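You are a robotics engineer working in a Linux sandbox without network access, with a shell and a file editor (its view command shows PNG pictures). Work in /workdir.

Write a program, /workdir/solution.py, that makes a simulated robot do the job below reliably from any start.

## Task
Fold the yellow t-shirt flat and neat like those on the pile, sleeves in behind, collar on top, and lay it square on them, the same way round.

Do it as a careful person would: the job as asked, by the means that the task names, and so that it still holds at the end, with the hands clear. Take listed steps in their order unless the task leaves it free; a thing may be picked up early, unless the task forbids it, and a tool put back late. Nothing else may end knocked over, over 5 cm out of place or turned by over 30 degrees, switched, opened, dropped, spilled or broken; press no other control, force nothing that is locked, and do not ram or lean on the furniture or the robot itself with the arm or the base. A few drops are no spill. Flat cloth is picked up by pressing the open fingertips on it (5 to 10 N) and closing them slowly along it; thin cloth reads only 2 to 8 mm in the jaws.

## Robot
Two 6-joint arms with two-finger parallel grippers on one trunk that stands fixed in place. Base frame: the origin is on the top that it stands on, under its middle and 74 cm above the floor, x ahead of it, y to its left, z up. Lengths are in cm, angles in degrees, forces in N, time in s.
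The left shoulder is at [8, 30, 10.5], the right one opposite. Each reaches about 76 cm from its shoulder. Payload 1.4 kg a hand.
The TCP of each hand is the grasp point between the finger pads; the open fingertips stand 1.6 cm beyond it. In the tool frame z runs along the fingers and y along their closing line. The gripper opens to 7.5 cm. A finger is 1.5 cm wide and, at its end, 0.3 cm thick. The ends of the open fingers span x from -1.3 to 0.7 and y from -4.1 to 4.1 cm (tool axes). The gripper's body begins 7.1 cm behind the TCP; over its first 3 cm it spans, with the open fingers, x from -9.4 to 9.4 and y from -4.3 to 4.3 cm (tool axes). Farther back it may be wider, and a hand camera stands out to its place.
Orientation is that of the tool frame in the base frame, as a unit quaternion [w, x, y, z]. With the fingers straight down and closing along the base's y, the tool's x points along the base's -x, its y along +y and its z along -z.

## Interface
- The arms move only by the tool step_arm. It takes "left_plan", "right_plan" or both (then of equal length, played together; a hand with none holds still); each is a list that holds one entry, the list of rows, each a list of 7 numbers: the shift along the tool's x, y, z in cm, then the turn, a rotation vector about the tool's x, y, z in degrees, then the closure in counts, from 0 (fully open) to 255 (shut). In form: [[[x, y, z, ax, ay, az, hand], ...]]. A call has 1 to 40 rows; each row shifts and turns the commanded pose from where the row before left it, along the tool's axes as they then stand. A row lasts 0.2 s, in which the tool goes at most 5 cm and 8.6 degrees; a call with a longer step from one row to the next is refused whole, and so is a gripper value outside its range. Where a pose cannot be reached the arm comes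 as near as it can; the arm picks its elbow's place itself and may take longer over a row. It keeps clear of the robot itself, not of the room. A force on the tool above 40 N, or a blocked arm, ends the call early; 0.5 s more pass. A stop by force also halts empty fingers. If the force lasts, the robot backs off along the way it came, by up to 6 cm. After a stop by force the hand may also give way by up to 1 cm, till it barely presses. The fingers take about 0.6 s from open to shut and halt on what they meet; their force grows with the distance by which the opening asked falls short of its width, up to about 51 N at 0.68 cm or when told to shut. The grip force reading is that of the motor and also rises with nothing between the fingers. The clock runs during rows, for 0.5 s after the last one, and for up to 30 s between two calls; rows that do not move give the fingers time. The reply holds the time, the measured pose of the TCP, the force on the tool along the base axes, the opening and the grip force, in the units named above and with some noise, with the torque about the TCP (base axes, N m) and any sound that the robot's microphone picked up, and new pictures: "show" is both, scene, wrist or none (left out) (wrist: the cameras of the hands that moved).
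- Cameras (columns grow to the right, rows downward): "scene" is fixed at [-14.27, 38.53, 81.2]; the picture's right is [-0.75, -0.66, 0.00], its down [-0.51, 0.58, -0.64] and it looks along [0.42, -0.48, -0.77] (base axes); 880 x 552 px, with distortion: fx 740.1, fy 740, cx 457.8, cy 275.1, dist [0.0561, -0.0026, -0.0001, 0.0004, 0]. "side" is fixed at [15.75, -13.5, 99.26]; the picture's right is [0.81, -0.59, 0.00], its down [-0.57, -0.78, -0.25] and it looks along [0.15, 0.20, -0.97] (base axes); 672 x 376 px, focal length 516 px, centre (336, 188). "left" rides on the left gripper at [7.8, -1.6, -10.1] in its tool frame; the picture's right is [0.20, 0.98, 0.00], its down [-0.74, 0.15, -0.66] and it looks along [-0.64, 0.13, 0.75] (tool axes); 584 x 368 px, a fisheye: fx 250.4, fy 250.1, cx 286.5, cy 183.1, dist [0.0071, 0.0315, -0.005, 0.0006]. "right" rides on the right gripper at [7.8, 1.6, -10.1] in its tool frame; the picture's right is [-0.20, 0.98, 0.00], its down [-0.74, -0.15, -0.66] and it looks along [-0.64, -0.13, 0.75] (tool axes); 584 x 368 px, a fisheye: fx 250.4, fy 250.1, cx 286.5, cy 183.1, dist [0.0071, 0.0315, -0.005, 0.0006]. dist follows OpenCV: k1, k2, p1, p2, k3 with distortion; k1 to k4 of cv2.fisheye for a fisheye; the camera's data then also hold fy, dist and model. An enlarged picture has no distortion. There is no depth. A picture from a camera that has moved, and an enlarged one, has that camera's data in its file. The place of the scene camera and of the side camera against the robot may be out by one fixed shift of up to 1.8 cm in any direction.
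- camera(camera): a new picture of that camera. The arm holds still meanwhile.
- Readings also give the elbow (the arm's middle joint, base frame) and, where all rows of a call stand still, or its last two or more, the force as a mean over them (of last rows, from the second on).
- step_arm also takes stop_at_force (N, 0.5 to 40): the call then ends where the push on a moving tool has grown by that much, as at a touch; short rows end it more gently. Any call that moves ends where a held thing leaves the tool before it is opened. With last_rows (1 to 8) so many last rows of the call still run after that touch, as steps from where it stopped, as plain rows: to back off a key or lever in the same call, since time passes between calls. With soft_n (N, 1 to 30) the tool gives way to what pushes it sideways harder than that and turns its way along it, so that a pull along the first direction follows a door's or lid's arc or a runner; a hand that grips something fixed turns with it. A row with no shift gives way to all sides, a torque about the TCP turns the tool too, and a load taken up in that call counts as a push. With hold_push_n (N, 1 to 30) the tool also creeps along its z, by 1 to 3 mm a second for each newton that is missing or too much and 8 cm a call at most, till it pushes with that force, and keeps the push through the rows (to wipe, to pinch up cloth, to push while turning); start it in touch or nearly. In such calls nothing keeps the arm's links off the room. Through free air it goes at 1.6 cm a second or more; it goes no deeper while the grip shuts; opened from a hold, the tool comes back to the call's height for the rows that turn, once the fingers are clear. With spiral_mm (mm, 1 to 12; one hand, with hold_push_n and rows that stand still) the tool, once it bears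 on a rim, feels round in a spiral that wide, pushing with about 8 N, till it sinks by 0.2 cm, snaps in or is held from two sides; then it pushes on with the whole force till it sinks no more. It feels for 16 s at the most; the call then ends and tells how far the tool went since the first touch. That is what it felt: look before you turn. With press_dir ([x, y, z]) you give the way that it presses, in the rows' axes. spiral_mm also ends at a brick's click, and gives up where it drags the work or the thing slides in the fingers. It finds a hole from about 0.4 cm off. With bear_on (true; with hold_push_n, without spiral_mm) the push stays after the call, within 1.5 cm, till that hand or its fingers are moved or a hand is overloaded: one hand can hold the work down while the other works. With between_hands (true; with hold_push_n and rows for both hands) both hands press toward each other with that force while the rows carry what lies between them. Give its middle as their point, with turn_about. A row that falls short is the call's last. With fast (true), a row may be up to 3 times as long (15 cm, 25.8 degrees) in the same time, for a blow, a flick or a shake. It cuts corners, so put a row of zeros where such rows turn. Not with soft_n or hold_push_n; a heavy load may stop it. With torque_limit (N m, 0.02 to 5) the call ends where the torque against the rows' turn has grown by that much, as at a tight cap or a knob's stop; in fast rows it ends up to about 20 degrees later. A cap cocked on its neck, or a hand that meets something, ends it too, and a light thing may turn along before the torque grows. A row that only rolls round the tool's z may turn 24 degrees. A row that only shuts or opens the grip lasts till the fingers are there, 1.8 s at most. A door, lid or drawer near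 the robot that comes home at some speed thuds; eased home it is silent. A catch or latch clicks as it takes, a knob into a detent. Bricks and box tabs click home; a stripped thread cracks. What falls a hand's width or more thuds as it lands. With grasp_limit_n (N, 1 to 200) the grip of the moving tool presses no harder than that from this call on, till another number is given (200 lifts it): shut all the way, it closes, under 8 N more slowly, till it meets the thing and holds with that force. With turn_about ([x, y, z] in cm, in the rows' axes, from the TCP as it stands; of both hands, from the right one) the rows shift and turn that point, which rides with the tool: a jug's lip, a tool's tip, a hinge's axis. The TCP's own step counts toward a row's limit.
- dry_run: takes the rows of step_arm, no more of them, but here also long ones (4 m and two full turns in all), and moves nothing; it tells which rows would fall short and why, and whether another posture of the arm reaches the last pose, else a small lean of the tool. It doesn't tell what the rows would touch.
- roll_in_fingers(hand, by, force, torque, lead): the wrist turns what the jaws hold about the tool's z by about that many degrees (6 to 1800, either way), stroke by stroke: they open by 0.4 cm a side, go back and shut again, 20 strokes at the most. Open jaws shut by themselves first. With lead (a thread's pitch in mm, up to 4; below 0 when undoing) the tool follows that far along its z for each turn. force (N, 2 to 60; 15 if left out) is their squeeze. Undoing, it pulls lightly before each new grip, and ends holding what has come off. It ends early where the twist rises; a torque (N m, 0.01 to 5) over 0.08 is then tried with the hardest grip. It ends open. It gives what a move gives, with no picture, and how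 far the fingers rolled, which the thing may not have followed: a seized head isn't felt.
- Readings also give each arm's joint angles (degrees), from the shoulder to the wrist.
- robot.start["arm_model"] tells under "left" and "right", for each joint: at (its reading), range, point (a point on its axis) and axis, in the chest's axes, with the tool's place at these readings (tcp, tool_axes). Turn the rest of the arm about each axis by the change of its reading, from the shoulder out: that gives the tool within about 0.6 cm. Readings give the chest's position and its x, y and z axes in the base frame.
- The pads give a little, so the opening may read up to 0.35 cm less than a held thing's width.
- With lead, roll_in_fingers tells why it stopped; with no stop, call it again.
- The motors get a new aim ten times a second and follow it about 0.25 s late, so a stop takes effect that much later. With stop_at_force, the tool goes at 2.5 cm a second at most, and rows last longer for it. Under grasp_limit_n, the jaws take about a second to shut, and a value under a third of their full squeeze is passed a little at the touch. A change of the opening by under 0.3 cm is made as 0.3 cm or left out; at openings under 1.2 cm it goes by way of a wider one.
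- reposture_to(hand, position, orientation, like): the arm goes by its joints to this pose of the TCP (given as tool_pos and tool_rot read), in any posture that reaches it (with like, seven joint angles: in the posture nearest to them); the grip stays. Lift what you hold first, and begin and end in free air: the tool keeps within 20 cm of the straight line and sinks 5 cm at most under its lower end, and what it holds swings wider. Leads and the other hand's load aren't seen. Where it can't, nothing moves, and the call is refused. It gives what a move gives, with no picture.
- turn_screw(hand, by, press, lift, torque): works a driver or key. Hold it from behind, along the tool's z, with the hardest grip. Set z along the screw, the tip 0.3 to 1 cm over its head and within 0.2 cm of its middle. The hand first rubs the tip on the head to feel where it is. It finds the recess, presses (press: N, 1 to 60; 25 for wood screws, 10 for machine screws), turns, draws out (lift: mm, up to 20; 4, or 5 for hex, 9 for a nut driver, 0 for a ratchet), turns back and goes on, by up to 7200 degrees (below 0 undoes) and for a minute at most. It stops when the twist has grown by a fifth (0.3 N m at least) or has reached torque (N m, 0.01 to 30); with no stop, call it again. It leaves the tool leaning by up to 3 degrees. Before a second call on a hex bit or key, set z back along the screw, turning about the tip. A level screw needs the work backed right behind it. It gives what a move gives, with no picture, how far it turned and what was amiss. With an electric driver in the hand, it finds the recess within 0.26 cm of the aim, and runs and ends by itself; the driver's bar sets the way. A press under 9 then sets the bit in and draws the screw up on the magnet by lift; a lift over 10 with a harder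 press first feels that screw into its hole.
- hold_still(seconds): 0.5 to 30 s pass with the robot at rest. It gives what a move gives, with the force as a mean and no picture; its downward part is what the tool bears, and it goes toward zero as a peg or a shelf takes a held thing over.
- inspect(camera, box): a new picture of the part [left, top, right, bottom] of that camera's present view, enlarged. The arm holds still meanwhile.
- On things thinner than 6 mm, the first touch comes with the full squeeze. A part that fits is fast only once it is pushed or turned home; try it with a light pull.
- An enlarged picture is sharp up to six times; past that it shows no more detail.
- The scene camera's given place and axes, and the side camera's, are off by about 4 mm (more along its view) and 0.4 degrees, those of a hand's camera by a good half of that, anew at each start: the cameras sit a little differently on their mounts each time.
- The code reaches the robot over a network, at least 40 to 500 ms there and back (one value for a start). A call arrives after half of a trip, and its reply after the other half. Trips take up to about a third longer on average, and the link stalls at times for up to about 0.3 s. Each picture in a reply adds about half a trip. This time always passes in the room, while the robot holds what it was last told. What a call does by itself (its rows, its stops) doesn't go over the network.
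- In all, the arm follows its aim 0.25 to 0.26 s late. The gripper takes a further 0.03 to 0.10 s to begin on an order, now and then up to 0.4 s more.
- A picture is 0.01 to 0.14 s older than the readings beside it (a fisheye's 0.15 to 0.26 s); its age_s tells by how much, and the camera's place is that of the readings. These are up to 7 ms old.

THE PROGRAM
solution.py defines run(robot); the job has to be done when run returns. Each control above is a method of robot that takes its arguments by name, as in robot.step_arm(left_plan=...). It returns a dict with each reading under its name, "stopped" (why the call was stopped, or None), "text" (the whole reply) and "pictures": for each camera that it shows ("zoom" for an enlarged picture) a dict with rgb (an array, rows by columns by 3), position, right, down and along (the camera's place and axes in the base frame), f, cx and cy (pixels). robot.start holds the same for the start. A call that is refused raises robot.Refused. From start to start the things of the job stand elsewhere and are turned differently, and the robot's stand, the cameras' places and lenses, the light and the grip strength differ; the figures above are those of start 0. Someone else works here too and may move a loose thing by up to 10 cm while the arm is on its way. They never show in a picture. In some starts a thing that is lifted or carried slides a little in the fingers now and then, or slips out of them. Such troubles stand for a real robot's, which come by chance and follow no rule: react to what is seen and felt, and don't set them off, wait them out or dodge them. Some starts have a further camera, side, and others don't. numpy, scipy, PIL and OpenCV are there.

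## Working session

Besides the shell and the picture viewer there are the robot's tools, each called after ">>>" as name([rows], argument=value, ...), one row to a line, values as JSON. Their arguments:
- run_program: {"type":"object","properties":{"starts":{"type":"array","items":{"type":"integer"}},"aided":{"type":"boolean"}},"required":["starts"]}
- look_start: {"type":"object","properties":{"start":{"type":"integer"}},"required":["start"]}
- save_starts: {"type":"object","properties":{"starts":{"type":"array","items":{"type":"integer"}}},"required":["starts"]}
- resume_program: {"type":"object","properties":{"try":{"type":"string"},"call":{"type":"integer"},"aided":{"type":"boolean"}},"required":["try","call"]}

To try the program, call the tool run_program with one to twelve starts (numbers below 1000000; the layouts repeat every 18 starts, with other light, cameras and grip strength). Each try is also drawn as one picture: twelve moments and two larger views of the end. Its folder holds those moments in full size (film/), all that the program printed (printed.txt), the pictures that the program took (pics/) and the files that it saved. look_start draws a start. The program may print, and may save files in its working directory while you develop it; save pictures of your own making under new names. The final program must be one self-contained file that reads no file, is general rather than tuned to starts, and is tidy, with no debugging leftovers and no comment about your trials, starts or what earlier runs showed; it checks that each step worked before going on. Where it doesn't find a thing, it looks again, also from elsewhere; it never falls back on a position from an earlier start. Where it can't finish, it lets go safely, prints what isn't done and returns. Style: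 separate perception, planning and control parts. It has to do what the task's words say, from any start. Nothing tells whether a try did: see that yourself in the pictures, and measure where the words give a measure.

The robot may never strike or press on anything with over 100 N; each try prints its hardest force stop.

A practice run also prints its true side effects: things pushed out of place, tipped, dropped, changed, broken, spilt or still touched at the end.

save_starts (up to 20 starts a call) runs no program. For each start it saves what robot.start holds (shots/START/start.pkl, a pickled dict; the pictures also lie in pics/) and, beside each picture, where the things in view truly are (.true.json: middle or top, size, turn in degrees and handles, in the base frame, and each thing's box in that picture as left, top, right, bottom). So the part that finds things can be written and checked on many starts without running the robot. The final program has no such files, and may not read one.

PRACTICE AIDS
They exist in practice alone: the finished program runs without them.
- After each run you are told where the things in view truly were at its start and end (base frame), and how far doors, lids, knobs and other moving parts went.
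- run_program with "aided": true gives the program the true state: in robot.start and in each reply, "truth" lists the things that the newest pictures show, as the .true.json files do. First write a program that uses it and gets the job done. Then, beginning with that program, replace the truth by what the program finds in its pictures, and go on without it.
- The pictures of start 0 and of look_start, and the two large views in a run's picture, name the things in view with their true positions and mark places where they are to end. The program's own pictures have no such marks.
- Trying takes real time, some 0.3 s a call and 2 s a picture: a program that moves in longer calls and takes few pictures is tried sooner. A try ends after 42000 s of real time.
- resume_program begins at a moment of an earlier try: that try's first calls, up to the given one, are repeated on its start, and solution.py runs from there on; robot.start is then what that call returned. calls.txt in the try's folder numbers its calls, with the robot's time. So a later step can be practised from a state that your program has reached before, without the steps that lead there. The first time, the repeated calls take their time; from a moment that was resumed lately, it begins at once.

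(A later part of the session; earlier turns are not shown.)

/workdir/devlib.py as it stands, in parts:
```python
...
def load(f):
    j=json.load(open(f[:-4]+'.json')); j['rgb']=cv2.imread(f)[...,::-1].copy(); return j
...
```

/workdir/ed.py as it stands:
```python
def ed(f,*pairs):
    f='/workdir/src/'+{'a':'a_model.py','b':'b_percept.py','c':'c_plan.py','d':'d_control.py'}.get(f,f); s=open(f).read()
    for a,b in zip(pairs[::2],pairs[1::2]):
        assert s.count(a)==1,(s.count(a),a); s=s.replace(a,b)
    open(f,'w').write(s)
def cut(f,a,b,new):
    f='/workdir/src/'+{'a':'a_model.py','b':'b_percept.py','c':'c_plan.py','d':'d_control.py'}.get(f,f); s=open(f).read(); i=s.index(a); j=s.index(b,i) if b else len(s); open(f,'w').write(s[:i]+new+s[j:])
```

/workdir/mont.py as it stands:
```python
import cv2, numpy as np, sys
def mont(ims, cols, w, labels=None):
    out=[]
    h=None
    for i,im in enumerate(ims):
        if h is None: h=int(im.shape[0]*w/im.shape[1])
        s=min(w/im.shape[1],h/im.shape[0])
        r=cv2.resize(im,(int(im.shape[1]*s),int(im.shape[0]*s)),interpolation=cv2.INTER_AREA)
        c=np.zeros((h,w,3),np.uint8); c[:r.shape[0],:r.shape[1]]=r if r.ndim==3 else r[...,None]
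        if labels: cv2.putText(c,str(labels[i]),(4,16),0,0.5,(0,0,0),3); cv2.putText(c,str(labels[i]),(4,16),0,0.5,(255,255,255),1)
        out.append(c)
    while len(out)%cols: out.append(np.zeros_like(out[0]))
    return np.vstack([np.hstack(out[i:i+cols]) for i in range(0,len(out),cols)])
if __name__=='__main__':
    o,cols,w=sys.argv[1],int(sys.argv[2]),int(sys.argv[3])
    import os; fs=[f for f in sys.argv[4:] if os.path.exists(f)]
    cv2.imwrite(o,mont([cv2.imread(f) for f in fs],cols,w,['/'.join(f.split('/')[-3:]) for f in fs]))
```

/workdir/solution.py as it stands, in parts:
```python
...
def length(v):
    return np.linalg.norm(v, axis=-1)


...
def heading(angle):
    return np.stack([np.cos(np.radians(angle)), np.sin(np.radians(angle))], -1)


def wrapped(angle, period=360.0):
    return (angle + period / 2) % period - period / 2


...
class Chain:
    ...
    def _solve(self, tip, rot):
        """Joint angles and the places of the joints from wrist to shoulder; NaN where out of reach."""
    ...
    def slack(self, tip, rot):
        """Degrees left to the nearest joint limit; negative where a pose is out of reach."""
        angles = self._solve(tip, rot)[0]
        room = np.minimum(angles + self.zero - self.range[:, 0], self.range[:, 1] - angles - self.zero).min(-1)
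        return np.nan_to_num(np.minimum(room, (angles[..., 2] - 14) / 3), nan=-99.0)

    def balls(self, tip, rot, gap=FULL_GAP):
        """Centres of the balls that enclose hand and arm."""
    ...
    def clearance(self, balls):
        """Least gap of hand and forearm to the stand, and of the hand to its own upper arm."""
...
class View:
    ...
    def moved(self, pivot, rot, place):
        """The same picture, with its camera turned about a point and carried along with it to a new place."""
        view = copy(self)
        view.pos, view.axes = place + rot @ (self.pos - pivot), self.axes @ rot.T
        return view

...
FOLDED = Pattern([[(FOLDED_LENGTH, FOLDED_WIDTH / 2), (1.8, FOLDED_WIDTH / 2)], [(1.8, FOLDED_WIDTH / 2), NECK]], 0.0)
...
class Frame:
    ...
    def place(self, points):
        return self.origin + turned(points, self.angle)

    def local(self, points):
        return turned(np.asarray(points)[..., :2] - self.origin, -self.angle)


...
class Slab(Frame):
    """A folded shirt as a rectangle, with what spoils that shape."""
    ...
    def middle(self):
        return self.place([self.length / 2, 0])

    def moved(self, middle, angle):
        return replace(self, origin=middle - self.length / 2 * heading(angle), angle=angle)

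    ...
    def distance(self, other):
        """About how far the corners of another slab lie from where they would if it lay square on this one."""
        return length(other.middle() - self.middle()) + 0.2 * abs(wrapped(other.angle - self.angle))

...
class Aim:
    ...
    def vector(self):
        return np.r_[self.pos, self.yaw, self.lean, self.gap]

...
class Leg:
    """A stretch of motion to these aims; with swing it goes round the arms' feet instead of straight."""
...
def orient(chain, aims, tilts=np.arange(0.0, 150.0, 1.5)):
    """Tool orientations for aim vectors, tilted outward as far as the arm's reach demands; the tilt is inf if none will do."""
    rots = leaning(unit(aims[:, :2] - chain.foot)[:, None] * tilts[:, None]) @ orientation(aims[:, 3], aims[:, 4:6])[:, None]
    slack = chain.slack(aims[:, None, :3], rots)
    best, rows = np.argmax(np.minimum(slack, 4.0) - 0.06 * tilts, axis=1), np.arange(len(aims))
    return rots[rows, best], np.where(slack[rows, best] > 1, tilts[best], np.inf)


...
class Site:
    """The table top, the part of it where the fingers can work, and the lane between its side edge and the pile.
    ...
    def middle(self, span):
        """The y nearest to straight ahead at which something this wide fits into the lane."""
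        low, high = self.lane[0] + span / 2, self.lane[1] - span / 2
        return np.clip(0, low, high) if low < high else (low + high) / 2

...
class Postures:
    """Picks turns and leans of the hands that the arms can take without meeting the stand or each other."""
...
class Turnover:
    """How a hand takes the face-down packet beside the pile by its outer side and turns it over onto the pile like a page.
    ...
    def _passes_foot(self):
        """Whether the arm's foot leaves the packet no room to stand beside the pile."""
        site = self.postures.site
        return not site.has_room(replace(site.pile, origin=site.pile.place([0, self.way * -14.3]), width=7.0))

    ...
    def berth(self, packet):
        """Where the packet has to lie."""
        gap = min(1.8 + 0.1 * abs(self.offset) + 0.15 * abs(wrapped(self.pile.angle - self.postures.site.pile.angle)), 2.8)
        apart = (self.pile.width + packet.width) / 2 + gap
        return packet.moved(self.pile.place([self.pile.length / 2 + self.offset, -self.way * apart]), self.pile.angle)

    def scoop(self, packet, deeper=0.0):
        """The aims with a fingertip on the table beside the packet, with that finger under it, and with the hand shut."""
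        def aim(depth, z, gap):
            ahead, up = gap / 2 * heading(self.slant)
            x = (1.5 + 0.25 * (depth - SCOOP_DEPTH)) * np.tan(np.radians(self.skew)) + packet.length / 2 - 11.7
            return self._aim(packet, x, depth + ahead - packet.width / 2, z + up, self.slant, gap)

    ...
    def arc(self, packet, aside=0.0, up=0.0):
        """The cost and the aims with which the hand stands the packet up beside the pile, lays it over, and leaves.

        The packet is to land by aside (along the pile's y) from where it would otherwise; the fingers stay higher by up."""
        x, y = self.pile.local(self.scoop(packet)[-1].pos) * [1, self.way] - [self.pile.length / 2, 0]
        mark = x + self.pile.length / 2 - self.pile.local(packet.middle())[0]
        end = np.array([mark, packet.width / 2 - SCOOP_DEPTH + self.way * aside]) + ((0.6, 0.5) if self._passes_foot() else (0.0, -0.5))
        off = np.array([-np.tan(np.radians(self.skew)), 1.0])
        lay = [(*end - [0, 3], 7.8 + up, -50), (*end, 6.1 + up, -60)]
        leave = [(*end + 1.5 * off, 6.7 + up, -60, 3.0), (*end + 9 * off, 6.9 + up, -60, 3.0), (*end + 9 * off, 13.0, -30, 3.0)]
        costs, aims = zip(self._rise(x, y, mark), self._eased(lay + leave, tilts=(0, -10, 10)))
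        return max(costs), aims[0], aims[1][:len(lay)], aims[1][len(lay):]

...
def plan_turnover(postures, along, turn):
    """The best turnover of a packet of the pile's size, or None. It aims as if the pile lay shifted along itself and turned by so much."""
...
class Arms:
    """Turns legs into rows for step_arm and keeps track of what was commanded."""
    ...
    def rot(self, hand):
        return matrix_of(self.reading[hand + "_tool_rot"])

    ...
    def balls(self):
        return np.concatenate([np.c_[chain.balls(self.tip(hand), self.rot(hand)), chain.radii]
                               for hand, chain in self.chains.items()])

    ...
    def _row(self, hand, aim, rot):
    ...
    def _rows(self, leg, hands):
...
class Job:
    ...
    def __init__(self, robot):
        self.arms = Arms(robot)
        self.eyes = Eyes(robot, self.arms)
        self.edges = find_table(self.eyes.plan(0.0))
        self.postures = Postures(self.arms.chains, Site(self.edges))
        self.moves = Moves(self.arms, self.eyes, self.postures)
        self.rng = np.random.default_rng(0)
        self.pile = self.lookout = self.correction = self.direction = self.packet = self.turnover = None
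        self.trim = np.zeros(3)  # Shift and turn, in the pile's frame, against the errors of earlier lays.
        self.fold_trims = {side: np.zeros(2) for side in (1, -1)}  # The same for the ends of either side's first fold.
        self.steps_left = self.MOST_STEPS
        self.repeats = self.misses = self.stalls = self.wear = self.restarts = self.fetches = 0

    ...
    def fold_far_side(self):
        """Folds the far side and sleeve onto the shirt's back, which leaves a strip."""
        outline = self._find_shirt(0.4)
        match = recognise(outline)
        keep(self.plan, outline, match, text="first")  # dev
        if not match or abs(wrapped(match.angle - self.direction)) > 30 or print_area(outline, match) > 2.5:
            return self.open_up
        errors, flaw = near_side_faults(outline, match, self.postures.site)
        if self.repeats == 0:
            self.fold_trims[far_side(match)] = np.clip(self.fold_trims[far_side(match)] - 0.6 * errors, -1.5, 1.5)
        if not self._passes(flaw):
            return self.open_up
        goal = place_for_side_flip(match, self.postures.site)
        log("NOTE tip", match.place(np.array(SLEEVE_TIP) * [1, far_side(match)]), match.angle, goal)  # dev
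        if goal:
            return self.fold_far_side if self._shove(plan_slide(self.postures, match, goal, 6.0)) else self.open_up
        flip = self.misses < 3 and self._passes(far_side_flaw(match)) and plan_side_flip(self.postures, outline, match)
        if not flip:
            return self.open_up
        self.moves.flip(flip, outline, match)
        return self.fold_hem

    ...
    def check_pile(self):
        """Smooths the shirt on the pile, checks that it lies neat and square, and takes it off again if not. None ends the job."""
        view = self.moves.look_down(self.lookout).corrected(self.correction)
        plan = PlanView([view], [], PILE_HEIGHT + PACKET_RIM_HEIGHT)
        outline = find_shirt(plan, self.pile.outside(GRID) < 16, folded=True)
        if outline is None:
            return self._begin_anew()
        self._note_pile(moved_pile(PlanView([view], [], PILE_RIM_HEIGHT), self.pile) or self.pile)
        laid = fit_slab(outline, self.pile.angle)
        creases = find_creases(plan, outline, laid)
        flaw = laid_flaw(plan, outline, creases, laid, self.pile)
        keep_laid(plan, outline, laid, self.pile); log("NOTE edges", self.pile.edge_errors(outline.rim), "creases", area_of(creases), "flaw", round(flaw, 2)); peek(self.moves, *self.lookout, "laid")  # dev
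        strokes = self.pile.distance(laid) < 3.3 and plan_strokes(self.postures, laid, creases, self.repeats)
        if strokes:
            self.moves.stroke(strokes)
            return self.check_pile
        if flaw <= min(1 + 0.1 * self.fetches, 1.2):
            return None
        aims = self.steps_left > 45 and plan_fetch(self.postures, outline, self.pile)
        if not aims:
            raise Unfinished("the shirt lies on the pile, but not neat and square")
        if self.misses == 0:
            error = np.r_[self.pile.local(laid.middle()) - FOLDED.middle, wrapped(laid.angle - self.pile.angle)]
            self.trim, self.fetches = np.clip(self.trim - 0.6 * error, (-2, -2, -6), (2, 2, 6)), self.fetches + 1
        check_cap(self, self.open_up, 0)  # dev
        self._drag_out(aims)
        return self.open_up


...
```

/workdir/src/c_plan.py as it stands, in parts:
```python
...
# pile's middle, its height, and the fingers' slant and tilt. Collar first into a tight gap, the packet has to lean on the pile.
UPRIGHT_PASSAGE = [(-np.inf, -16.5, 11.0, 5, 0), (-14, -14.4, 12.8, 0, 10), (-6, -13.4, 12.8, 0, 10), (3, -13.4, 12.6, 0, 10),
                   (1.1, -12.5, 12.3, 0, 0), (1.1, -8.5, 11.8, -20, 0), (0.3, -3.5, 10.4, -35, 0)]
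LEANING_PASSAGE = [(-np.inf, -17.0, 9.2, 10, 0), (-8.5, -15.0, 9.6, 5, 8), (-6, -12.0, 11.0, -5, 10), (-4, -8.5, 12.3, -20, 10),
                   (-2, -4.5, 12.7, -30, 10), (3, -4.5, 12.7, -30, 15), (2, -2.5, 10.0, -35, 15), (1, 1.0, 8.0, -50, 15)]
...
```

View /workdir/tmp/a.jpg

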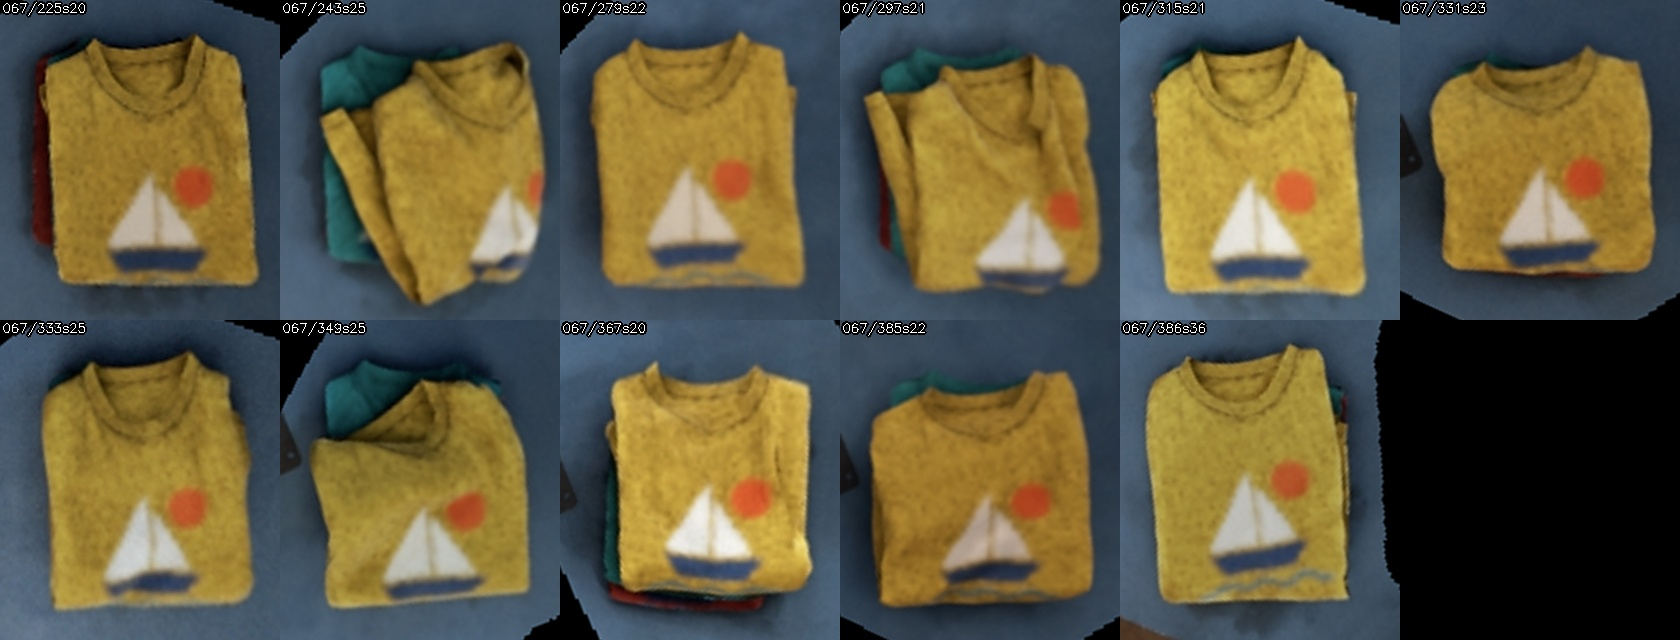

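```bash
cd /workdir && cp -r src tmp/src_067 && cat > tmp/e.py <<'E'
from ed import *
ed('c',"((0.6, 0.5) if self._passes_foot()","((0.3, 0.6) if self._passes_foot()")
ed('d',
"""        strokes = self.pile.distance(laid) < 3.3""",
"""        if self.repeats == 0:
            self.lay_error = np.r_[self.pile.local(laid.middle()) - FOLDED.middle, wrapped(laid.angle - self.pile.angle)]
        strokes = self.pile.distance(laid) < 3.3""",
"""            error = np.r_[self.pile.local(laid.middle()) - FOLDED.middle, wrapped(laid.angle - self.pile.angle)]
            self.trim, self.fetches = np.clip(self.trim - 0.6 * error,""",
"""            self.trim, self.fetches = np.clip(self.trim - 0.6 * self.lay_error,""",
"""        self.trim = np.zeros(3)  # Shift and turn, in the pile's frame, against the errors of earlier lays.
        self.fold_trims = {side: np.zeros(2) for side in (1, -1)}  # The same for the ends of either side's first fold.
""",
"""        self.lay_error = self.trim = np.zeros(3)  # The laid shirt's shift and turn in the pile's frame, and the allowance for them.
        self.fold_trims = {side: np.zeros(2) for side in (1, -1)}  # Allowances for the ends of either side's first fold.
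""")
E
python tmp/e.py; sed -i 's/^CAP, REDO = .*/CAP, REDO = 90000, True/' src/dev.py; python build.py; timeout 300 python fake.py 9 heap,up,first,strip,pack,piled 2>&1 | tail -3; grep -E "STEP|edges" tmp/fake_start9/log.txt | tail -4; python build.py final; python -m pyflakes solution.py 2>&1 | head; grep -n -E "log\(|keep\(|keep_|peek|truth|# dev|open\(|time\.|sys\.|os\." solution.py; wc solution.py; awk '{ if (length($0)>150) n++ } END {print n}' solution.py; python - <<'E'
import ast,builtins,symtable
src=open('/workdir/solution.py').read(); t=ast.parse(src)
import solution as m
def walk(s):
    for y in s.get_symbols():
        if y.is_global() and y.is_referenced() and not hasattr(m,y.get_name()) and not hasattr(builtins,y.get_name()): print('undefined',y.get_name(),s.get_name())
    for c in s.get_children(): walk(c)
walk(symtable.symtable(src,'s','exec'))
import re
names=[n.name for n in ast.walk(t) if isinstance(n,(ast.FunctionDef,ast.ClassDef))]+[x.id for n in t.body if isinstance(n,ast.Assign) for x in ast.walk(n.targets[0]) if isinstance(x,ast.Name)]
print('unused',[n for n in names if len(re.findall(r'\b'+n+r'\b',src))<2])
E
```

```text
shove right [ 23. -11.  -0.] [ 38. -15.  -1.] 26
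shove right [ 31. -13.  -0.] [ 27. -34.  -0.] 80
shove right [ 29. -32.  -0.] [ 22. -32.   0.] -1
STEP check_pile 125.4
NOTE edges [ 0.3 -0.5  0.3 -0.7] creases 0.0 flaw 0.27
STEP check_pile 138.6
NOTE edges [ 0.3 -0.5  0.3 -0.7] creases 0.0 flaw 0.27
python3.13: No module named pyflakes
624:        total, weight = (cv2.GaussianBlur(np.float32(layer), (0, 0), reach / CELL) for layer in (plain * np.log(colours.value), plain))
1493:            self.reading = self.robot.reposture_to(hand=hand, position=pos.tolist(), like=list(self.reading[hand + "_joint angles"]),
  2053  13463 110160 solution.py
4
undefined side top
undefined x top
undefined y top
undefined z top
unused []
```

```bash
cd /workdir && grep -B12 -A3 "TROUBLE a pose" runs/067_start261/log.txt | cut -c1-260; for s in 459 367; do echo ==== $s; grep -B5 -A1 "TROUBLE a pose" runs/066_start$s/log.txt | cut -c1-330; done
```

```text
t=205.1 rows 2 sim 1.0 real 1 
    right aim [ 22.7 -22.4   1.7   2.4  -6.  -45.5   7.5] err [ 0.1 -0.   1.2] w 7.48 F [0.1, 2.5, 8.9]
t=206.1 rows 2 sim 1.0 real 1 
    right aim [ 22.7 -22.4   1.1   2.4  -6.  -45.5   7.5] err [ 0.1 -0.   1.8] w 7.46 F [2.0, 4.2, 10.9]
NOTE z0 0.4067099930819998
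t=209.9 rows 16 sim 3.8 real 66 
    right aim [ 23.  -27.9   2.    2.4  -6.  -45.5   0. ] err [ 0.  -0.6  0.1] w 0.79 F [-1.7, -3.3, 0.8]
      truth [[33.2, -37.7, 1.3], [31.9, -29.6, 1.2], [24.9, -36.3, 0.5], [24.8, -28.7, 1.6]] neck [33.7, -31.5, 0.2] open 0.25 top 5.8
== h 0 shut tip [ 23.  -28.5   2.1] 0.79
t=214.1 rows 26 sim 4.2 real 152  right hand out of reach, approached as far as the arm can: row 17 (row 17: joint 4 at its end (1 is at the shoulder); short by 0.6 cm and 2.0 degrees)
    right aim [  6.4 -52.   10.4   6.4 -11.    8.9   0. ] err [ 1.6 10.1  2.2] w 0.77 F [1.0, 1.4, 0.8]
      truth [[20.8, -39.5, 0.2], [16.6, -42.7, 9.3], [10.8, -37.5, 5.4], [9.9, -41.8, 11.5]] neck [16.9, -41.2, 4.5] open 0.12 top 17.0
TROUBLE a pose was out of reach
t=216.8 rows 10 sim 2.7 real 89 
    left aim [ 31.2  42.3  14.  -10.    0.    0.    4.5] err [0.1 0.2 0.5] w 4.53 F [-0.2, -0.6, 0.6]
      truth [[20.8, -39.5, 0.2], [16.6, -42.6, 9.2], [10.7, -37.5, 5.4], [9.8, -41.8, 11.5]] neck [16.8, -41.2, 4.5] open 0.12 top 17.0
==== 459
      truth [[32.7, -38.0, 1.4], [31.8, -31.9, 1.0], [27.3, -40.0, 1.0], [24.4, -31.0, 1.0]] neck [34.3, -31.5, 0.2] open 0.27 top 5.2
== h 0 shut tip [ 22.3 -29.7   2.5] 0.78
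t=303.4 rows 26 sim 4.5 real 90  right hand out of reach, approached as far as the arm can: row 17 (row 17: joint 4 at its end (1 is at the shoulder); short by 1.7 cm and 4.0 degrees)
    right aim [  5.7 -52.4  10.4   6.4 -11.    8.9   0. ] err [ 2.6 10.3  2.4] w 0.74 F [1.6, 0.8, 1.1]
      truth [[18.9, -37.9, 1.9], [16.5, -40.9, 7.2], [13.3, -40.0, 2.8], [10.3, -41.9, 10.1]] neck [13.9, -35.2, 4.9] open 0.12 top 16.2
TROUBLE a pose was out of reach
t=306.4 rows 10 sim 3.0 real 74 
==== 367
      truth [[41.9, 6.0, 20.6], [32.8, 24.0, 41.7], [31.5, 3.1, 19.5], [35.5, -23.3, 29.3]] neck [33.7, -18.5, 32.2] open 0.25 top 42.4
t=57.2 rows 25 sim 5.5 real 76  left hand out of reach, approached as far as the arm can: row 23 (row 23: the arm would meet the robot's body; short by 0.8 cm and 9.0 degrees)
    left aim [ 15.5  24.4   1.5 -24.4   0.   30.    0. ] err [ 3.2 -1.   2.2] w 0.26 F [-0.1, -1.4, 3.0]
    right aim [ 15.5 -24.4   1.5 -19.  -15.    0.    0. ] err [2.7 0.8 2.2] w 0.26 F [0.8, 1.1, 1.3]
      truth [[41.2, 6.0, 0.4], [19.7, 22.4, 4.5], [32.8, 4.0, 0.6], [30.6, -22.5, 0.7]] neck [21.2, -18.2, 0.2] open 0.54 top 5.1
TROUBLE a pose was out of reach
t=60.2 rows 8 sim 3.0 real 22 
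--
      truth [[32.4, 22.5, 39.4], [38.8, 8.2, 14.7], [35.1, -20.3, 14.7], [28.2, -7.8, 28.7]] neck [34.5, -24.2, 39.3] open 0.22 top 41.3
t=268.8 rows 24 sim 4.1 real 45  right hand out of reach, approached as far as the arm can: row 15 (row 15: joint 4, 6 at its end (1 is at the shoulder); short by 0.9 cm and 2.0 degrees)
    left aim [ 15.   19.7   1.5  72.  -15.   15.    0. ] err [29.1 -0.6 23.1] w 0.23 F [1.7, -1.1, 2.9]
    right aim [ 15.  -19.7   1.5 163.8 -15.  -15.    0. ] err [30.3  1.  23.4] w 0.38 F [3.5, 2.7, 2.0]
      truth [[43.5, 21.3, 23.7], [46.9, 8.8, -3.2], [45.3, -23.9, -0.7], [37.0, -10.0, 12.4]] neck [46.6, -23.0, 24.2] open 0.19 top 26.1
TROUBLE a pose was out of reach
t=272.2 rows 13 sim 3.4 real 61 
--
      truth [[30.5, 14.7, 1.1], [38.7, 7.9, 1.1], [22.9, -25.1, 0.1], [18.1, -11.4, 2.6]] neck [22.2, -20.1, 1.7] open 0.39 top 5.0
t=282.0 rows 9 sim 1.1 real 21  right hand out of reach, approached as far as the arm can: row 1 (row 1: the arm would meet the robot's body; short by 0.7 cm and 0.0 degrees)
    left aim [22.9 16.4  3.  42.9  0.   0.   0. ] err [ 0.1 -0.1 -0.7] w 5.94 F [0.3, 0.7, 1.2]
    right aim [ 14.5 -19.7   3.  128.5  -0.    0.    0. ] err [-0.  -0.2 -0.4] w 6.09 F [0.6, 1.5, 1.1]
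      truth [[30.7, 14.9, 1.1], [38.7, 7.9, 1.1], [22.9, -25.1, 0.1], [18.1, -11.4, 2.6]] neck [22.2, -20.1, 1.7] open 0.39 top 5.0
TROUBLE a pose was out of reach
t=284.8 rows 10 sim 2.8 real 47 
```

```bash
cd /workdir && cat rows.py | head -30; grep -n -E "NOTE (packet|turnover)|^site|pile \[" runs/067_start261/log.txt runs/066_start459/log.txt | cut -c1-260; ls runs/067_start261 | head -50; grep -n "214.1" runs/067_start261/calls.txt | cut -c1-300
```

```text
"""rows.py RUN tag,tag,... w [starts]: one row per start with the last sketch of each tag"""
import sys,glob,re,cv2,numpy as np
from mont import mont
tags=sys.argv[2].split(','); ims=[];L=[]
for d in sorted(glob.glob(f'runs/{sys.argv[1]}_*start*'),key=lambda d:int(d.split('start')[1].split('_')[0])):
    s=d.split('start')[1]
    if len(sys.argv)>4 and s not in sys.argv[4].split(','): continue
    ls=[l for l in open(d+'/log.txt') if l.startswith('==')]
    row=[([l[3:6] for l in ls if l[7:].startswith(t)] or [None])[-1] for t in tags]
    if not any(row[1:]): continue
    for r in row:
        im=cv2.imread(f'{d}/{r}.jpg') if r else np.zeros((400,400,3),np.uint8)
        if im.shape[1]>1.2*im.shape[0]: k=(im.shape[1]-im.shape[0])//2; im=im[:,k:-k]
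        ims.append(im); L.append(f'{s} {r}')
cv2.imwrite('tmp/a.jpg',mont(ims,len(tags)*(2 if len(tags)<5 else 1),int(sys.argv[3]),L),[1,90])
runs/067_start261/log.txt:1:      truth pile [7.5, -55.1, 3.1] -85.0
runs/067_start261/log.txt:24:== s02 pile [1.1 0.3] 0.8 []
runs/067_start261/log.txt:31:site 54.75 (np.float64(-32.0), np.float64(32.0)) Slab(origin=array([ 17.8, -54.4]), angle=np.float64(185.84932758937106), length=22.9, width=18.9, taper=0.0, skew=0.0, overhang=0.0, fill=1.0, collar=0.0)
runs/067_start261/log.txt:291:== s17 pile [1.1 0.3] 0.5 []
runs/067_start261/log.txt:297:NOTE turnover (-1, 45, 10, np.float64(-18.0))
runs/067_start261/log.txt:342:NOTE packet [np.float64(33.28816655958316), np.float64(-30.7714647338378), np.float64(-173.48491201388785), np.float64(21.355194966846838), np.float64(19.26051158618001), 1]
runs/066_start459/log.txt:1:      truth pile [7.5, -55.1, 3.1] -85.0
runs/066_start459/log.txt:24:== s02 pile [1.3 0.6] -0.2 []
runs/066_start459/log.txt:31:site 55.0 (np.float64(-32.0), np.float64(32.0)) Slab(origin=array([ 17.6, -54.9]), angle=np.float64(184.81060945972843), length=22.9, width=18.9, taper=0.0, skew=0.0, overhang=0.0, fill=1.0, collar=0.0)
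runs/066_start459/log.txt:366:== s21 pile [1.2 0.6] 0.6 []
runs/066_start459/log.txt:372:NOTE turnover (-1, 45, 10, np.float64(-18.0))
runs/066_start459/log.txt:417:NOTE packet [np.float64(33.875100651615945), np.float64(-31.09839407898595), np.float64(188.34047998985008), np.float64(22.555646175355335), np.float64(18.063598897808138), 1]
runs/066_start459/log.txt:748:== s41 pile [1.4 0.6] -1.5 []
runs/066_start459/log.txt:754:NOTE turnover (-1, 45, 10, np.float64(-18.0))
runs/066_start459/log.txt:799:NOTE packet [np.float64(34.79434098499564), np.float64(-32.58328107819954), np.float64(185.57179471555114), np.float64(21.904710216105855), np.float64(17.73253184350459), 1]
calls.txt
film
film.png
log.txt
pics
printed.txt
s01.jpg
s01.npz
s02.jpg
s02.npz
s03.jpg
s03.npz
s04.jpg
s04.npz
s05.jpg
s05.npz
s06.jpg
s06.npz
s07.jpg
s07.npz
s08.jpg
s08.npz
s09.jpg
s09.npz
s10.jpg
s10.npz
s11.jpg
s11.npz
s12.jpg
s12.npz
s13.jpg
s13.npz
s14.jpg
s14.npz
s15.jpg
s15.npz
s16.jpg
s16.npz
s17.jpg
s17.npz
s18.jpg
s18.npz
s19.jpg
s19.npz
s20.jpg
s20.npz
s21.jpg
s21.npz
s22.jpg
s22.npz
116:116 214.1 s step_arm
```

```bash
cd /workdir && cat > tmp/p2.py <<'E'
import sys,pickle,re,numpy as np
sys.path.insert(0,'/workdir')
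import solution as m
m.log=lambda *a:None
np.set_printoptions(precision=1,suppress=True,linewidth=200)
s=pickle.load(open('/workdir/shots/9/start.pkl','rb'))
class R: start=s
arms=m.Arms(R); ch=arms.chains
pile=m.Slab(np.array([7.5,-55.1])-11.45*m.heading(185),185); pile=pile.moved(pile.place([11.45+1.1,0.3]),185.5)
P=m.Postures(ch,m.Site((54.75,-80,40),pile)); c=ch['right']; print(c.range.T)
for skew in (10,0):
    t=m.Turnover(P,pile,'right',1,-1,45,skew,-18.0)
    pk=m.Slab(np.array([33.29,-30.77]),-173.48,21.355,19.26)
    cost,rise,lay,leave=t.arc(pk,0.77,0.2); sh=t.scoop(pk)[-1]
    arms.aim['right']=sh; rot=m.orient(c,sh.vector()[None])[0][0]; arms.sent['right']=sh.pos-rot@m.TIP_IN_TOOL,rot
    old=arms._row; k=[0]
    def row(hand,aim,rot):
        r=m.Arms._row(arms,hand,aim,rot); k[0]+=1; R_=arms.sent[hand][1]
        print(k[0],aim[:3],c._solve(aim[:3],R_)[0]+c.zero,c.slack(aim[:3],R_).round(1),c.clearance(c.balls(aim[:3],R_,0)).round(1),np.round(m.length(r[3:6]),1)); return r
    arms._row=row
    for a in rise: arms._rows(m.Leg({'right':a},11),['right']); print('-')
E
python tmp/p2.py
```

```text
[[-148.  -88.    2.  -88.    2. -118.]
 [ 173.  118.  175.   88.  178.  118.]]
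1 [ 23.1 -28.9   3.3] [ 30.3  15.5 120.5  74.5 122.3  37.1] 13.5 5.8 2.7
2 [ 23.2 -29.9   4.7] [ 27.   11.3 120.5  75.3 121.6  32.6] 12.7 4.9 2.7
3 [ 23.3 -30.9   6. ] [ 23.4   7.5 120.   76.4 120.7  27.9] 11.6 4.1 2.7
-
4 [ 23.4 -32.5   7.2] [ 15.4   1.6 119.4  75.5 116.1  16.4] 12.5 3.4 8.0
5 [ 23.6 -34.1   8.5] [  6.6  -2.  117.3  75.9 110.4   5. ] 12.1 3.3 8.0
6 [ 23.7 -35.6   9.8] [ -2.5  -3.  113.6  77.9 104.1  -5.8] 10.1 3.4 8.0
7 [ 23.9 -37.2  11. ] [-11.4  -1.6 108.5  81.3  97.6 -15.9] 6.7 4.5 8.0
-
8 [ 22.5 -38.1  11.6] [-14.2  -2.2 108.4  83.9  97.9 -18.6] 4.1 4.5 2.2
9 [ 21.1 -38.9  12.2] [-16.1  -6.6 110.7  83.7  99.4 -20.1] 4.3 4.3 2.5
10 [ 19.7 -39.8  12.8] [-17.6 -10.7 112.6  83.8 101.8 -20.9] 4.2 4.2 2.9
-
11 [ 17.7 -40.2  12.8] [-21.3 -15.5 115.9  83.8 101.2 -25.3] 4.2 4.2 1.3
12 [ 15.7 -40.6  12.8] [-24.4 -20.9 119.3  83.5 101.7 -28.9] 4.5 4.3 1.7
13 [ 13.8 -41.1  12.8] [-27.1 -25.5 122.3  83.8 103.3 -31.8] 4.2 4.5 1.7
14 [ 11.8 -41.5  12.8] [-28.2 -30.1 125.4  84.  106.8 -32.7] 4.0 4.4 3.6
-
15 [ 10.  -41.7  12.8] [-21.4 -33.7 129.9  85.2 115.9 -23. ] 2.8 2.3 9.5
16 [  8.2 -41.9  12.7] [-28.1 -30.6 129.6  87.4 114.6 -29. ] 0.6 3.6 7.8
17 [  6.4 -42.   12.7] [-34.1 -31.2 130.5  88.3 114.5 -35.3] -0.3 4.1 3.9
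18 [  4.6 -42.2  12.6] [-42.9 -33.7 131.1  88.2 113.2 -45.2] -0.2 3.7 3.0
19 [  2.8 -42.4  12.6] [-48.5 -40.  133.6  86.7 114.8 -51.3] 1.3 2.8 3.2
-
20 [  3.9 -42.8  12.4] [-49.  -41.8 133.2  84.4 112.2 -53.2] 3.6 3.1 4.7
21 [  4.8 -43.1  12.3] [-58.8 -38.  129.5  83.8 103.3 -63.9] 4.2 4.6 8.6
-
22 [  5.  -45.1  12.1] [-64.9 -29.4 126.   82.1 101.1 -70. ] 5.9 6.5 5.0
23 [  5.2 -47.1  11.8] [-68.7 -20.6 121.6  81.8  99.6 -74. ] 6.2 8.0 5.0
-
24 [  5.6 -48.7  11.3] [-70.  -13.7 118.   81.4  98.9 -75.4] 6.6 9.3 3.3
25 [  6.1 -50.3  10.9] [-71.1  -6.9 113.9  81.9  98.2 -76.5] 6.1 10.6 3.3
26 [  6.5 -52.   10.4] [-71.9  -0.2 109.1  83.   97.6 -77.5] 5.0 12.0 3.3
-
1 [ 23.3 -28.9   3.3] [ 36.8  12.3 125.5  71.1 129.3  41.1] 16.9 4.7 2.4
2 [ 23.4 -29.9   4.7] [ 35.6  11.3 124.9  74.1 131.4  41.5] 13.9 4.3 2.4
3 [ 23.5 -30.8   6. ] [ 34.4  10.4 124.2  77.1 133.6  41.9] 10.9 4.0 2.4
-
4 [ 23.7 -32.4   7.2] [ 25.2  -1.9 125.6  72.2 127.5  25.1] 15.8 2.3 11.8
5 [ 23.8 -34.    8.5] [ 13.4 -10.  124.2  70.  118.2   9. ] 18.0 1.9 11.8
6 [ 24.  -35.6   9.8] [  0.  -12.7 120.2  70.9 106.7  -5.7] 17.1 3.3 11.8
7 [ 24.1 -37.2  11. ] [-13.3 -10.4 113.9  74.8  94.7 -18.9] 13.2 4.6 11.8
-
8 [ 22.7 -38.1  11.6] [-14.2 -10.4 113.3  78.   97.4 -19.3] 10.0 4.3 3.7
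9 [ 21.3 -38.9  12.2] [-15.1 -10.4 112.8  80.9 100.1 -19.8] 7.1 4.1 3.7
10 [ 19.9 -39.7  12.8] [-16.2 -10.5 112.7  83.6 102.9 -20.1] 4.4 4.1 3.7
-
11 [ 18.  -40.2  12.8] [-19.  -14.5 115.8  83.9 103.2 -23. ] 4.1 3.9 0.0
12 [ 16.  -40.6  12.8] [-21.7 -19.7 119.2  83.6 104.  -25.8] 4.4 3.8 1.5
13 [ 14.  -41.   12.8] [-24.8 -24.8 122.3  83.6 105.1 -28.9] 4.4 4.0 1.5
14 [ 12.1 -41.5  12.8] [-28.3 -29.7 125.   83.8 106.3 -32.5] 4.2 4.4 1.6
-
15 [ 10.3 -41.7  12.8] [-29.6 -35.2 128.   84.  108.7 -33.9] 4.0 4.4 3.1
16 [  8.5 -41.8  12.7] [-30.5 -40.2 130.8  84.6 111.7 -35. ] 3.4 4.3 3.3
17 [  6.7 -42.   12.7] [-39.5 -41.4 131.   85.3 109.6 -44.3] 2.7 3.9 3.3
18 [  4.9 -42.2  12.6] [-48.6 -43.4 131.6  85.4 108.3 -53.9] 2.6 3.5 1.8
19 [  3.1 -42.4  12.6] [-57.8 -46.  132.6  84.6 107.7 -63.4] 3.4 3.1 0.8
-
20 [  4.  -42.7  12.5] [-67.4 -43.  129.9  83.9  98.9 -73.1] 4.1 4.2 7.4
21 [  5.1 -43.1  12.3] [-73.2 -41.5 128.5  83.2  91.9 -78.9] 4.8 4.9 6.0
-
22 [  5.3 -45.1  12.1] [-76.2 -31.9 125.   82.   90.7 -81.7] 6.0 6.7 5.0
23 [  5.5 -47.   11.8] [-78.  -22.4 120.4  82.   90.  -83.5] 6.0 8.3 5.0
-
24 [  5.9 -48.7  11.3] [-78.1 -15.4 117.   81.8  89.6 -83.6] 6.2 9.5 3.3
25 [  6.3 -50.3  10.9] [-78.2  -8.4 112.8  82.2  89.3 -83.7] 5.8 10.8 3.3
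26 [  6.7 -51.9  10.4] [-78.3  -1.5 108.1  83.3  88.9 -83.9] 4.7 12.2 3.3
-
```

```bash
cd /workdir && cat > tmp/p3.py <<'E'
import sys,pickle,re,numpy as np
sys.path.insert(0,'/workdir')
import solution as m
m.log=lambda *a:None
np.set_printoptions(precision=1,suppress=True,linewidth=200)
base=list(m.UPRIGHT_PASSAGE)
variants={'now':base,'mid':base[:3]+[(-1.5,-13.2,12.6,0,10)]+base[3:],'mid5':base[:3]+[(-1.5,-13.1,12.5,0,8),(3,-13.4,12.5,0,6)]+base[4:]}
s=pickle.load(open('/workdir/shots/9/start.pkl','rb'))
class R: start=s
arms=m.Arms(R); ch=arms.chains; c=ch['right']
for name,v in variants.items():
    m.UPRIGHT_PASSAGE=v; rng=np.random.default_rng(0); out=[]
    for i in range(10):
        pile=m.Slab(np.array([7.5,-55.1])-11.45*m.heading(185),185); pile=pile.moved(pile.place([11.45+1.1+rng.normal(0,.3),0.45+rng.normal(0,.3)]),186+rng.normal(0,1))
        P=m.Postures(ch,m.Site((54.75,-80,40),pile))
        t=m.plan_turnover(P,0,0 if i<7 else rng.uniform(-4,2))
        pk=t.berth(m.Slab(np.zeros(2),0,22+rng.normal(0,.5),18.6+rng.normal(0,.6))); pk=pk.moved(pk.middle()+rng.normal(0,.4,2),pk.angle+2)
        cost,rise,lay,leave=t.arc(pk,0.3,0.2); sh=t.scoop(pk)[-1]
        arms.aim['right']=sh; rot=m.orient(c,sh.vector()[None])[0][0]; arms.sent['right']=sh.pos-rot@m.TIP_IN_TOOL,rot
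        L=[]
        def row(hand,aim,rot):
            r=m.Arms._row(arms,hand,aim,rot); R_=arms.sent[hand][1]
            L.append((c.slack(aim[:3],R_),c.clearance(c.balls(aim[:3],R_,0)),-m.length(r[3:6]))); return r
        arms._row=row
        for a in rise: arms._rows(m.Leg({'right':a},11),['right'])
        out.append((t.skew,*np.min(L,0),*[pile.local(a.pos)[1] for a in rise[3:6]]))
    print(name); print(np.array(out).T)
E
time python tmp/p3.py
```

```text
now
[[  0.    0.   10.    0.   10.    0.    0.    0.    0.   10. ]
 [  2.8   2.3  -0.5   2.4   0.2   2.5   3.6   3.3   2.    1.2]
 [  2.    0.7   2.4   1.2   2.4   1.1   2.6   1.6   2.    2.4]
 [-13.  -15.5  -8.9 -15.5  -9.3 -11.2  -7.4 -15.5 -10.5  -9.3]
 [-13.4 -13.4 -13.4 -13.4 -13.4 -13.4 -13.4 -13.5 -13.2 -13.2]
 [-13.4 -13.4 -13.4 -13.4 -13.4 -13.4 -13.4 -13.3 -13.5 -13.5]
 [-12.5 -12.5 -12.5 -12.5 -12.5 -12.5 -12.5 -12.5 -12.5 -12.5]]
mid
[[  0.    0.    0.    0.   10.    0.    0.    0.    0.   10. ]
 [  3.5   2.3   2.6   2.7   0.9   3.1   4.    3.9   2.3   1.9]
 [  2.    0.7   1.9   1.2   1.7   1.1   2.6   1.6   2.    2. ]
 [-13.  -15.5 -13.  -15.5 -10.4 -11.2  -7.4 -15.5 -10.5  -9.4]
 [-13.4 -13.4 -13.4 -13.4 -13.4 -13.4 -13.4 -13.5 -13.2 -13.2]
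 [-13.2 -13.2 -13.2 -13.2 -13.2 -13.2 -13.2 -13.2 -13.1 -13.1]
 [-13.4 -13.4 -13.4 -13.4 -13.4 -13.4 -13.4 -13.3 -13.5 -13.5]]
mid5
[[  0.   10.   10.    0.   10.   10.    0.    0.   10.   10. ]
 [  3.9   1.2   1.1   2.7   2.1   1.2   4.    3.9   1.    3.2]
 [  2.    2.3   2.1   1.2   1.9   2.3   2.6   1.6   1.7   2.7]
 [-13.  -11.8  -9.7 -15.5  -9.9  -8.4  -7.4 -15.5 -11.   -9.3]
 [-13.4 -13.4 -13.4 -13.4 -13.4 -13.4 -13.4 -13.5 -13.2 -13.2]
 [-13.1 -13.1 -13.1 -13.1 -13.1 -13.1 -13.1 -13.1 -13.  -13. ]
 [-13.4 -13.4 -13.4 -13.4 -13.4 -13.4 -13.4 -13.3 -13.5 -13.5]]
real	5m30.158s
user	5m27.239s
sys	0m0.678s
```

```bash
cd /workdir && grep -n -A1 "^UPRIGHT_PASSAGE" src/c_plan.py && cat > tmp/e.py <<'E'
from ed import *
cut('c',"UPRIGHT_PASSAGE = [","LEANING_PASSAGE = [",
"""UPRIGHT_PASSAGE = [(-np.inf, -16.5, 11.0, 5, 0), (-14, -14.4, 12.8, 0, 10), (-6, -13.4, 12.8, 0, 10), (-1.5, -13.2, 12.6, 0, 10),
                   (3, -13.4, 12.6, 0, 10), (1.1, -12.5, 12.3, 0, 0), (1.1, -8.5, 11.8, -20, 0), (0.3, -3.5, 10.4, -35, 0)]
""")
E
python tmp/e.py; grep -n -A1 "^UPRIGHT_PASSAGE" src/c_plan.py; python build.py final; timeout 300 python fake.py 9 heap,up,first,strip,pack,piled 2>&1 | tail -3; timeout 200 python fake.py 8 heap,up,first,strip,pack,piled 2>&1 | tail -3; grep -c "# dev" solution.py; md5sum solution.py; cp solution.py tmp/final_068.py; rm -rf tmp/src_068; cp -r src tmp/src_068
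```

```text
14:UPRIGHT_PASSAGE = [(-np.inf, -16.5, 11.0, 5, 0), (-14, -14.4, 12.8, 0, 10), (-6, -13.4, 12.8, 0, 10), (3, -13.4, 12.6, 0, 10),
15-                   (1.1, -12.5, 12.3, 0, 0), (1.1, -8.5, 11.8, -20, 0), (0.3, -3.5, 10.4, -35, 0)]
14:UPRIGHT_PASSAGE = [(-np.inf, -16.5, 11.0, 5, 0), (-14, -14.4, 12.8, 0, 10), (-6, -13.4, 12.8, 0, 10), (-1.5, -13.2, 12.6, 0, 10),
15-                   (3, -13.4, 12.6, 0, 10), (1.1, -12.5, 12.3, 0, 0), (1.1, -8.5, 11.8, -20, 0), (0.3, -3.5, 10.4, -35, 0)]
shove right [ 23. -11.  -0.] [ 38. -15.  -1.] 26
shove right [ 31. -13.  -0.] [ 27. -34.  -0.] 80
shove right [ 29. -32.  -0.] [ 22. -32.   0.] -1
shove left [34. 13. -1.] [38. 23. -1.] 97
shove left [40. 23. -1.] [39. 30. -1.] 45
shove left [37. 28. -1.] [37. 31. -1.] 0
0
d70ce048ff8a17856f906bf08f5d7f75  solution.py
```

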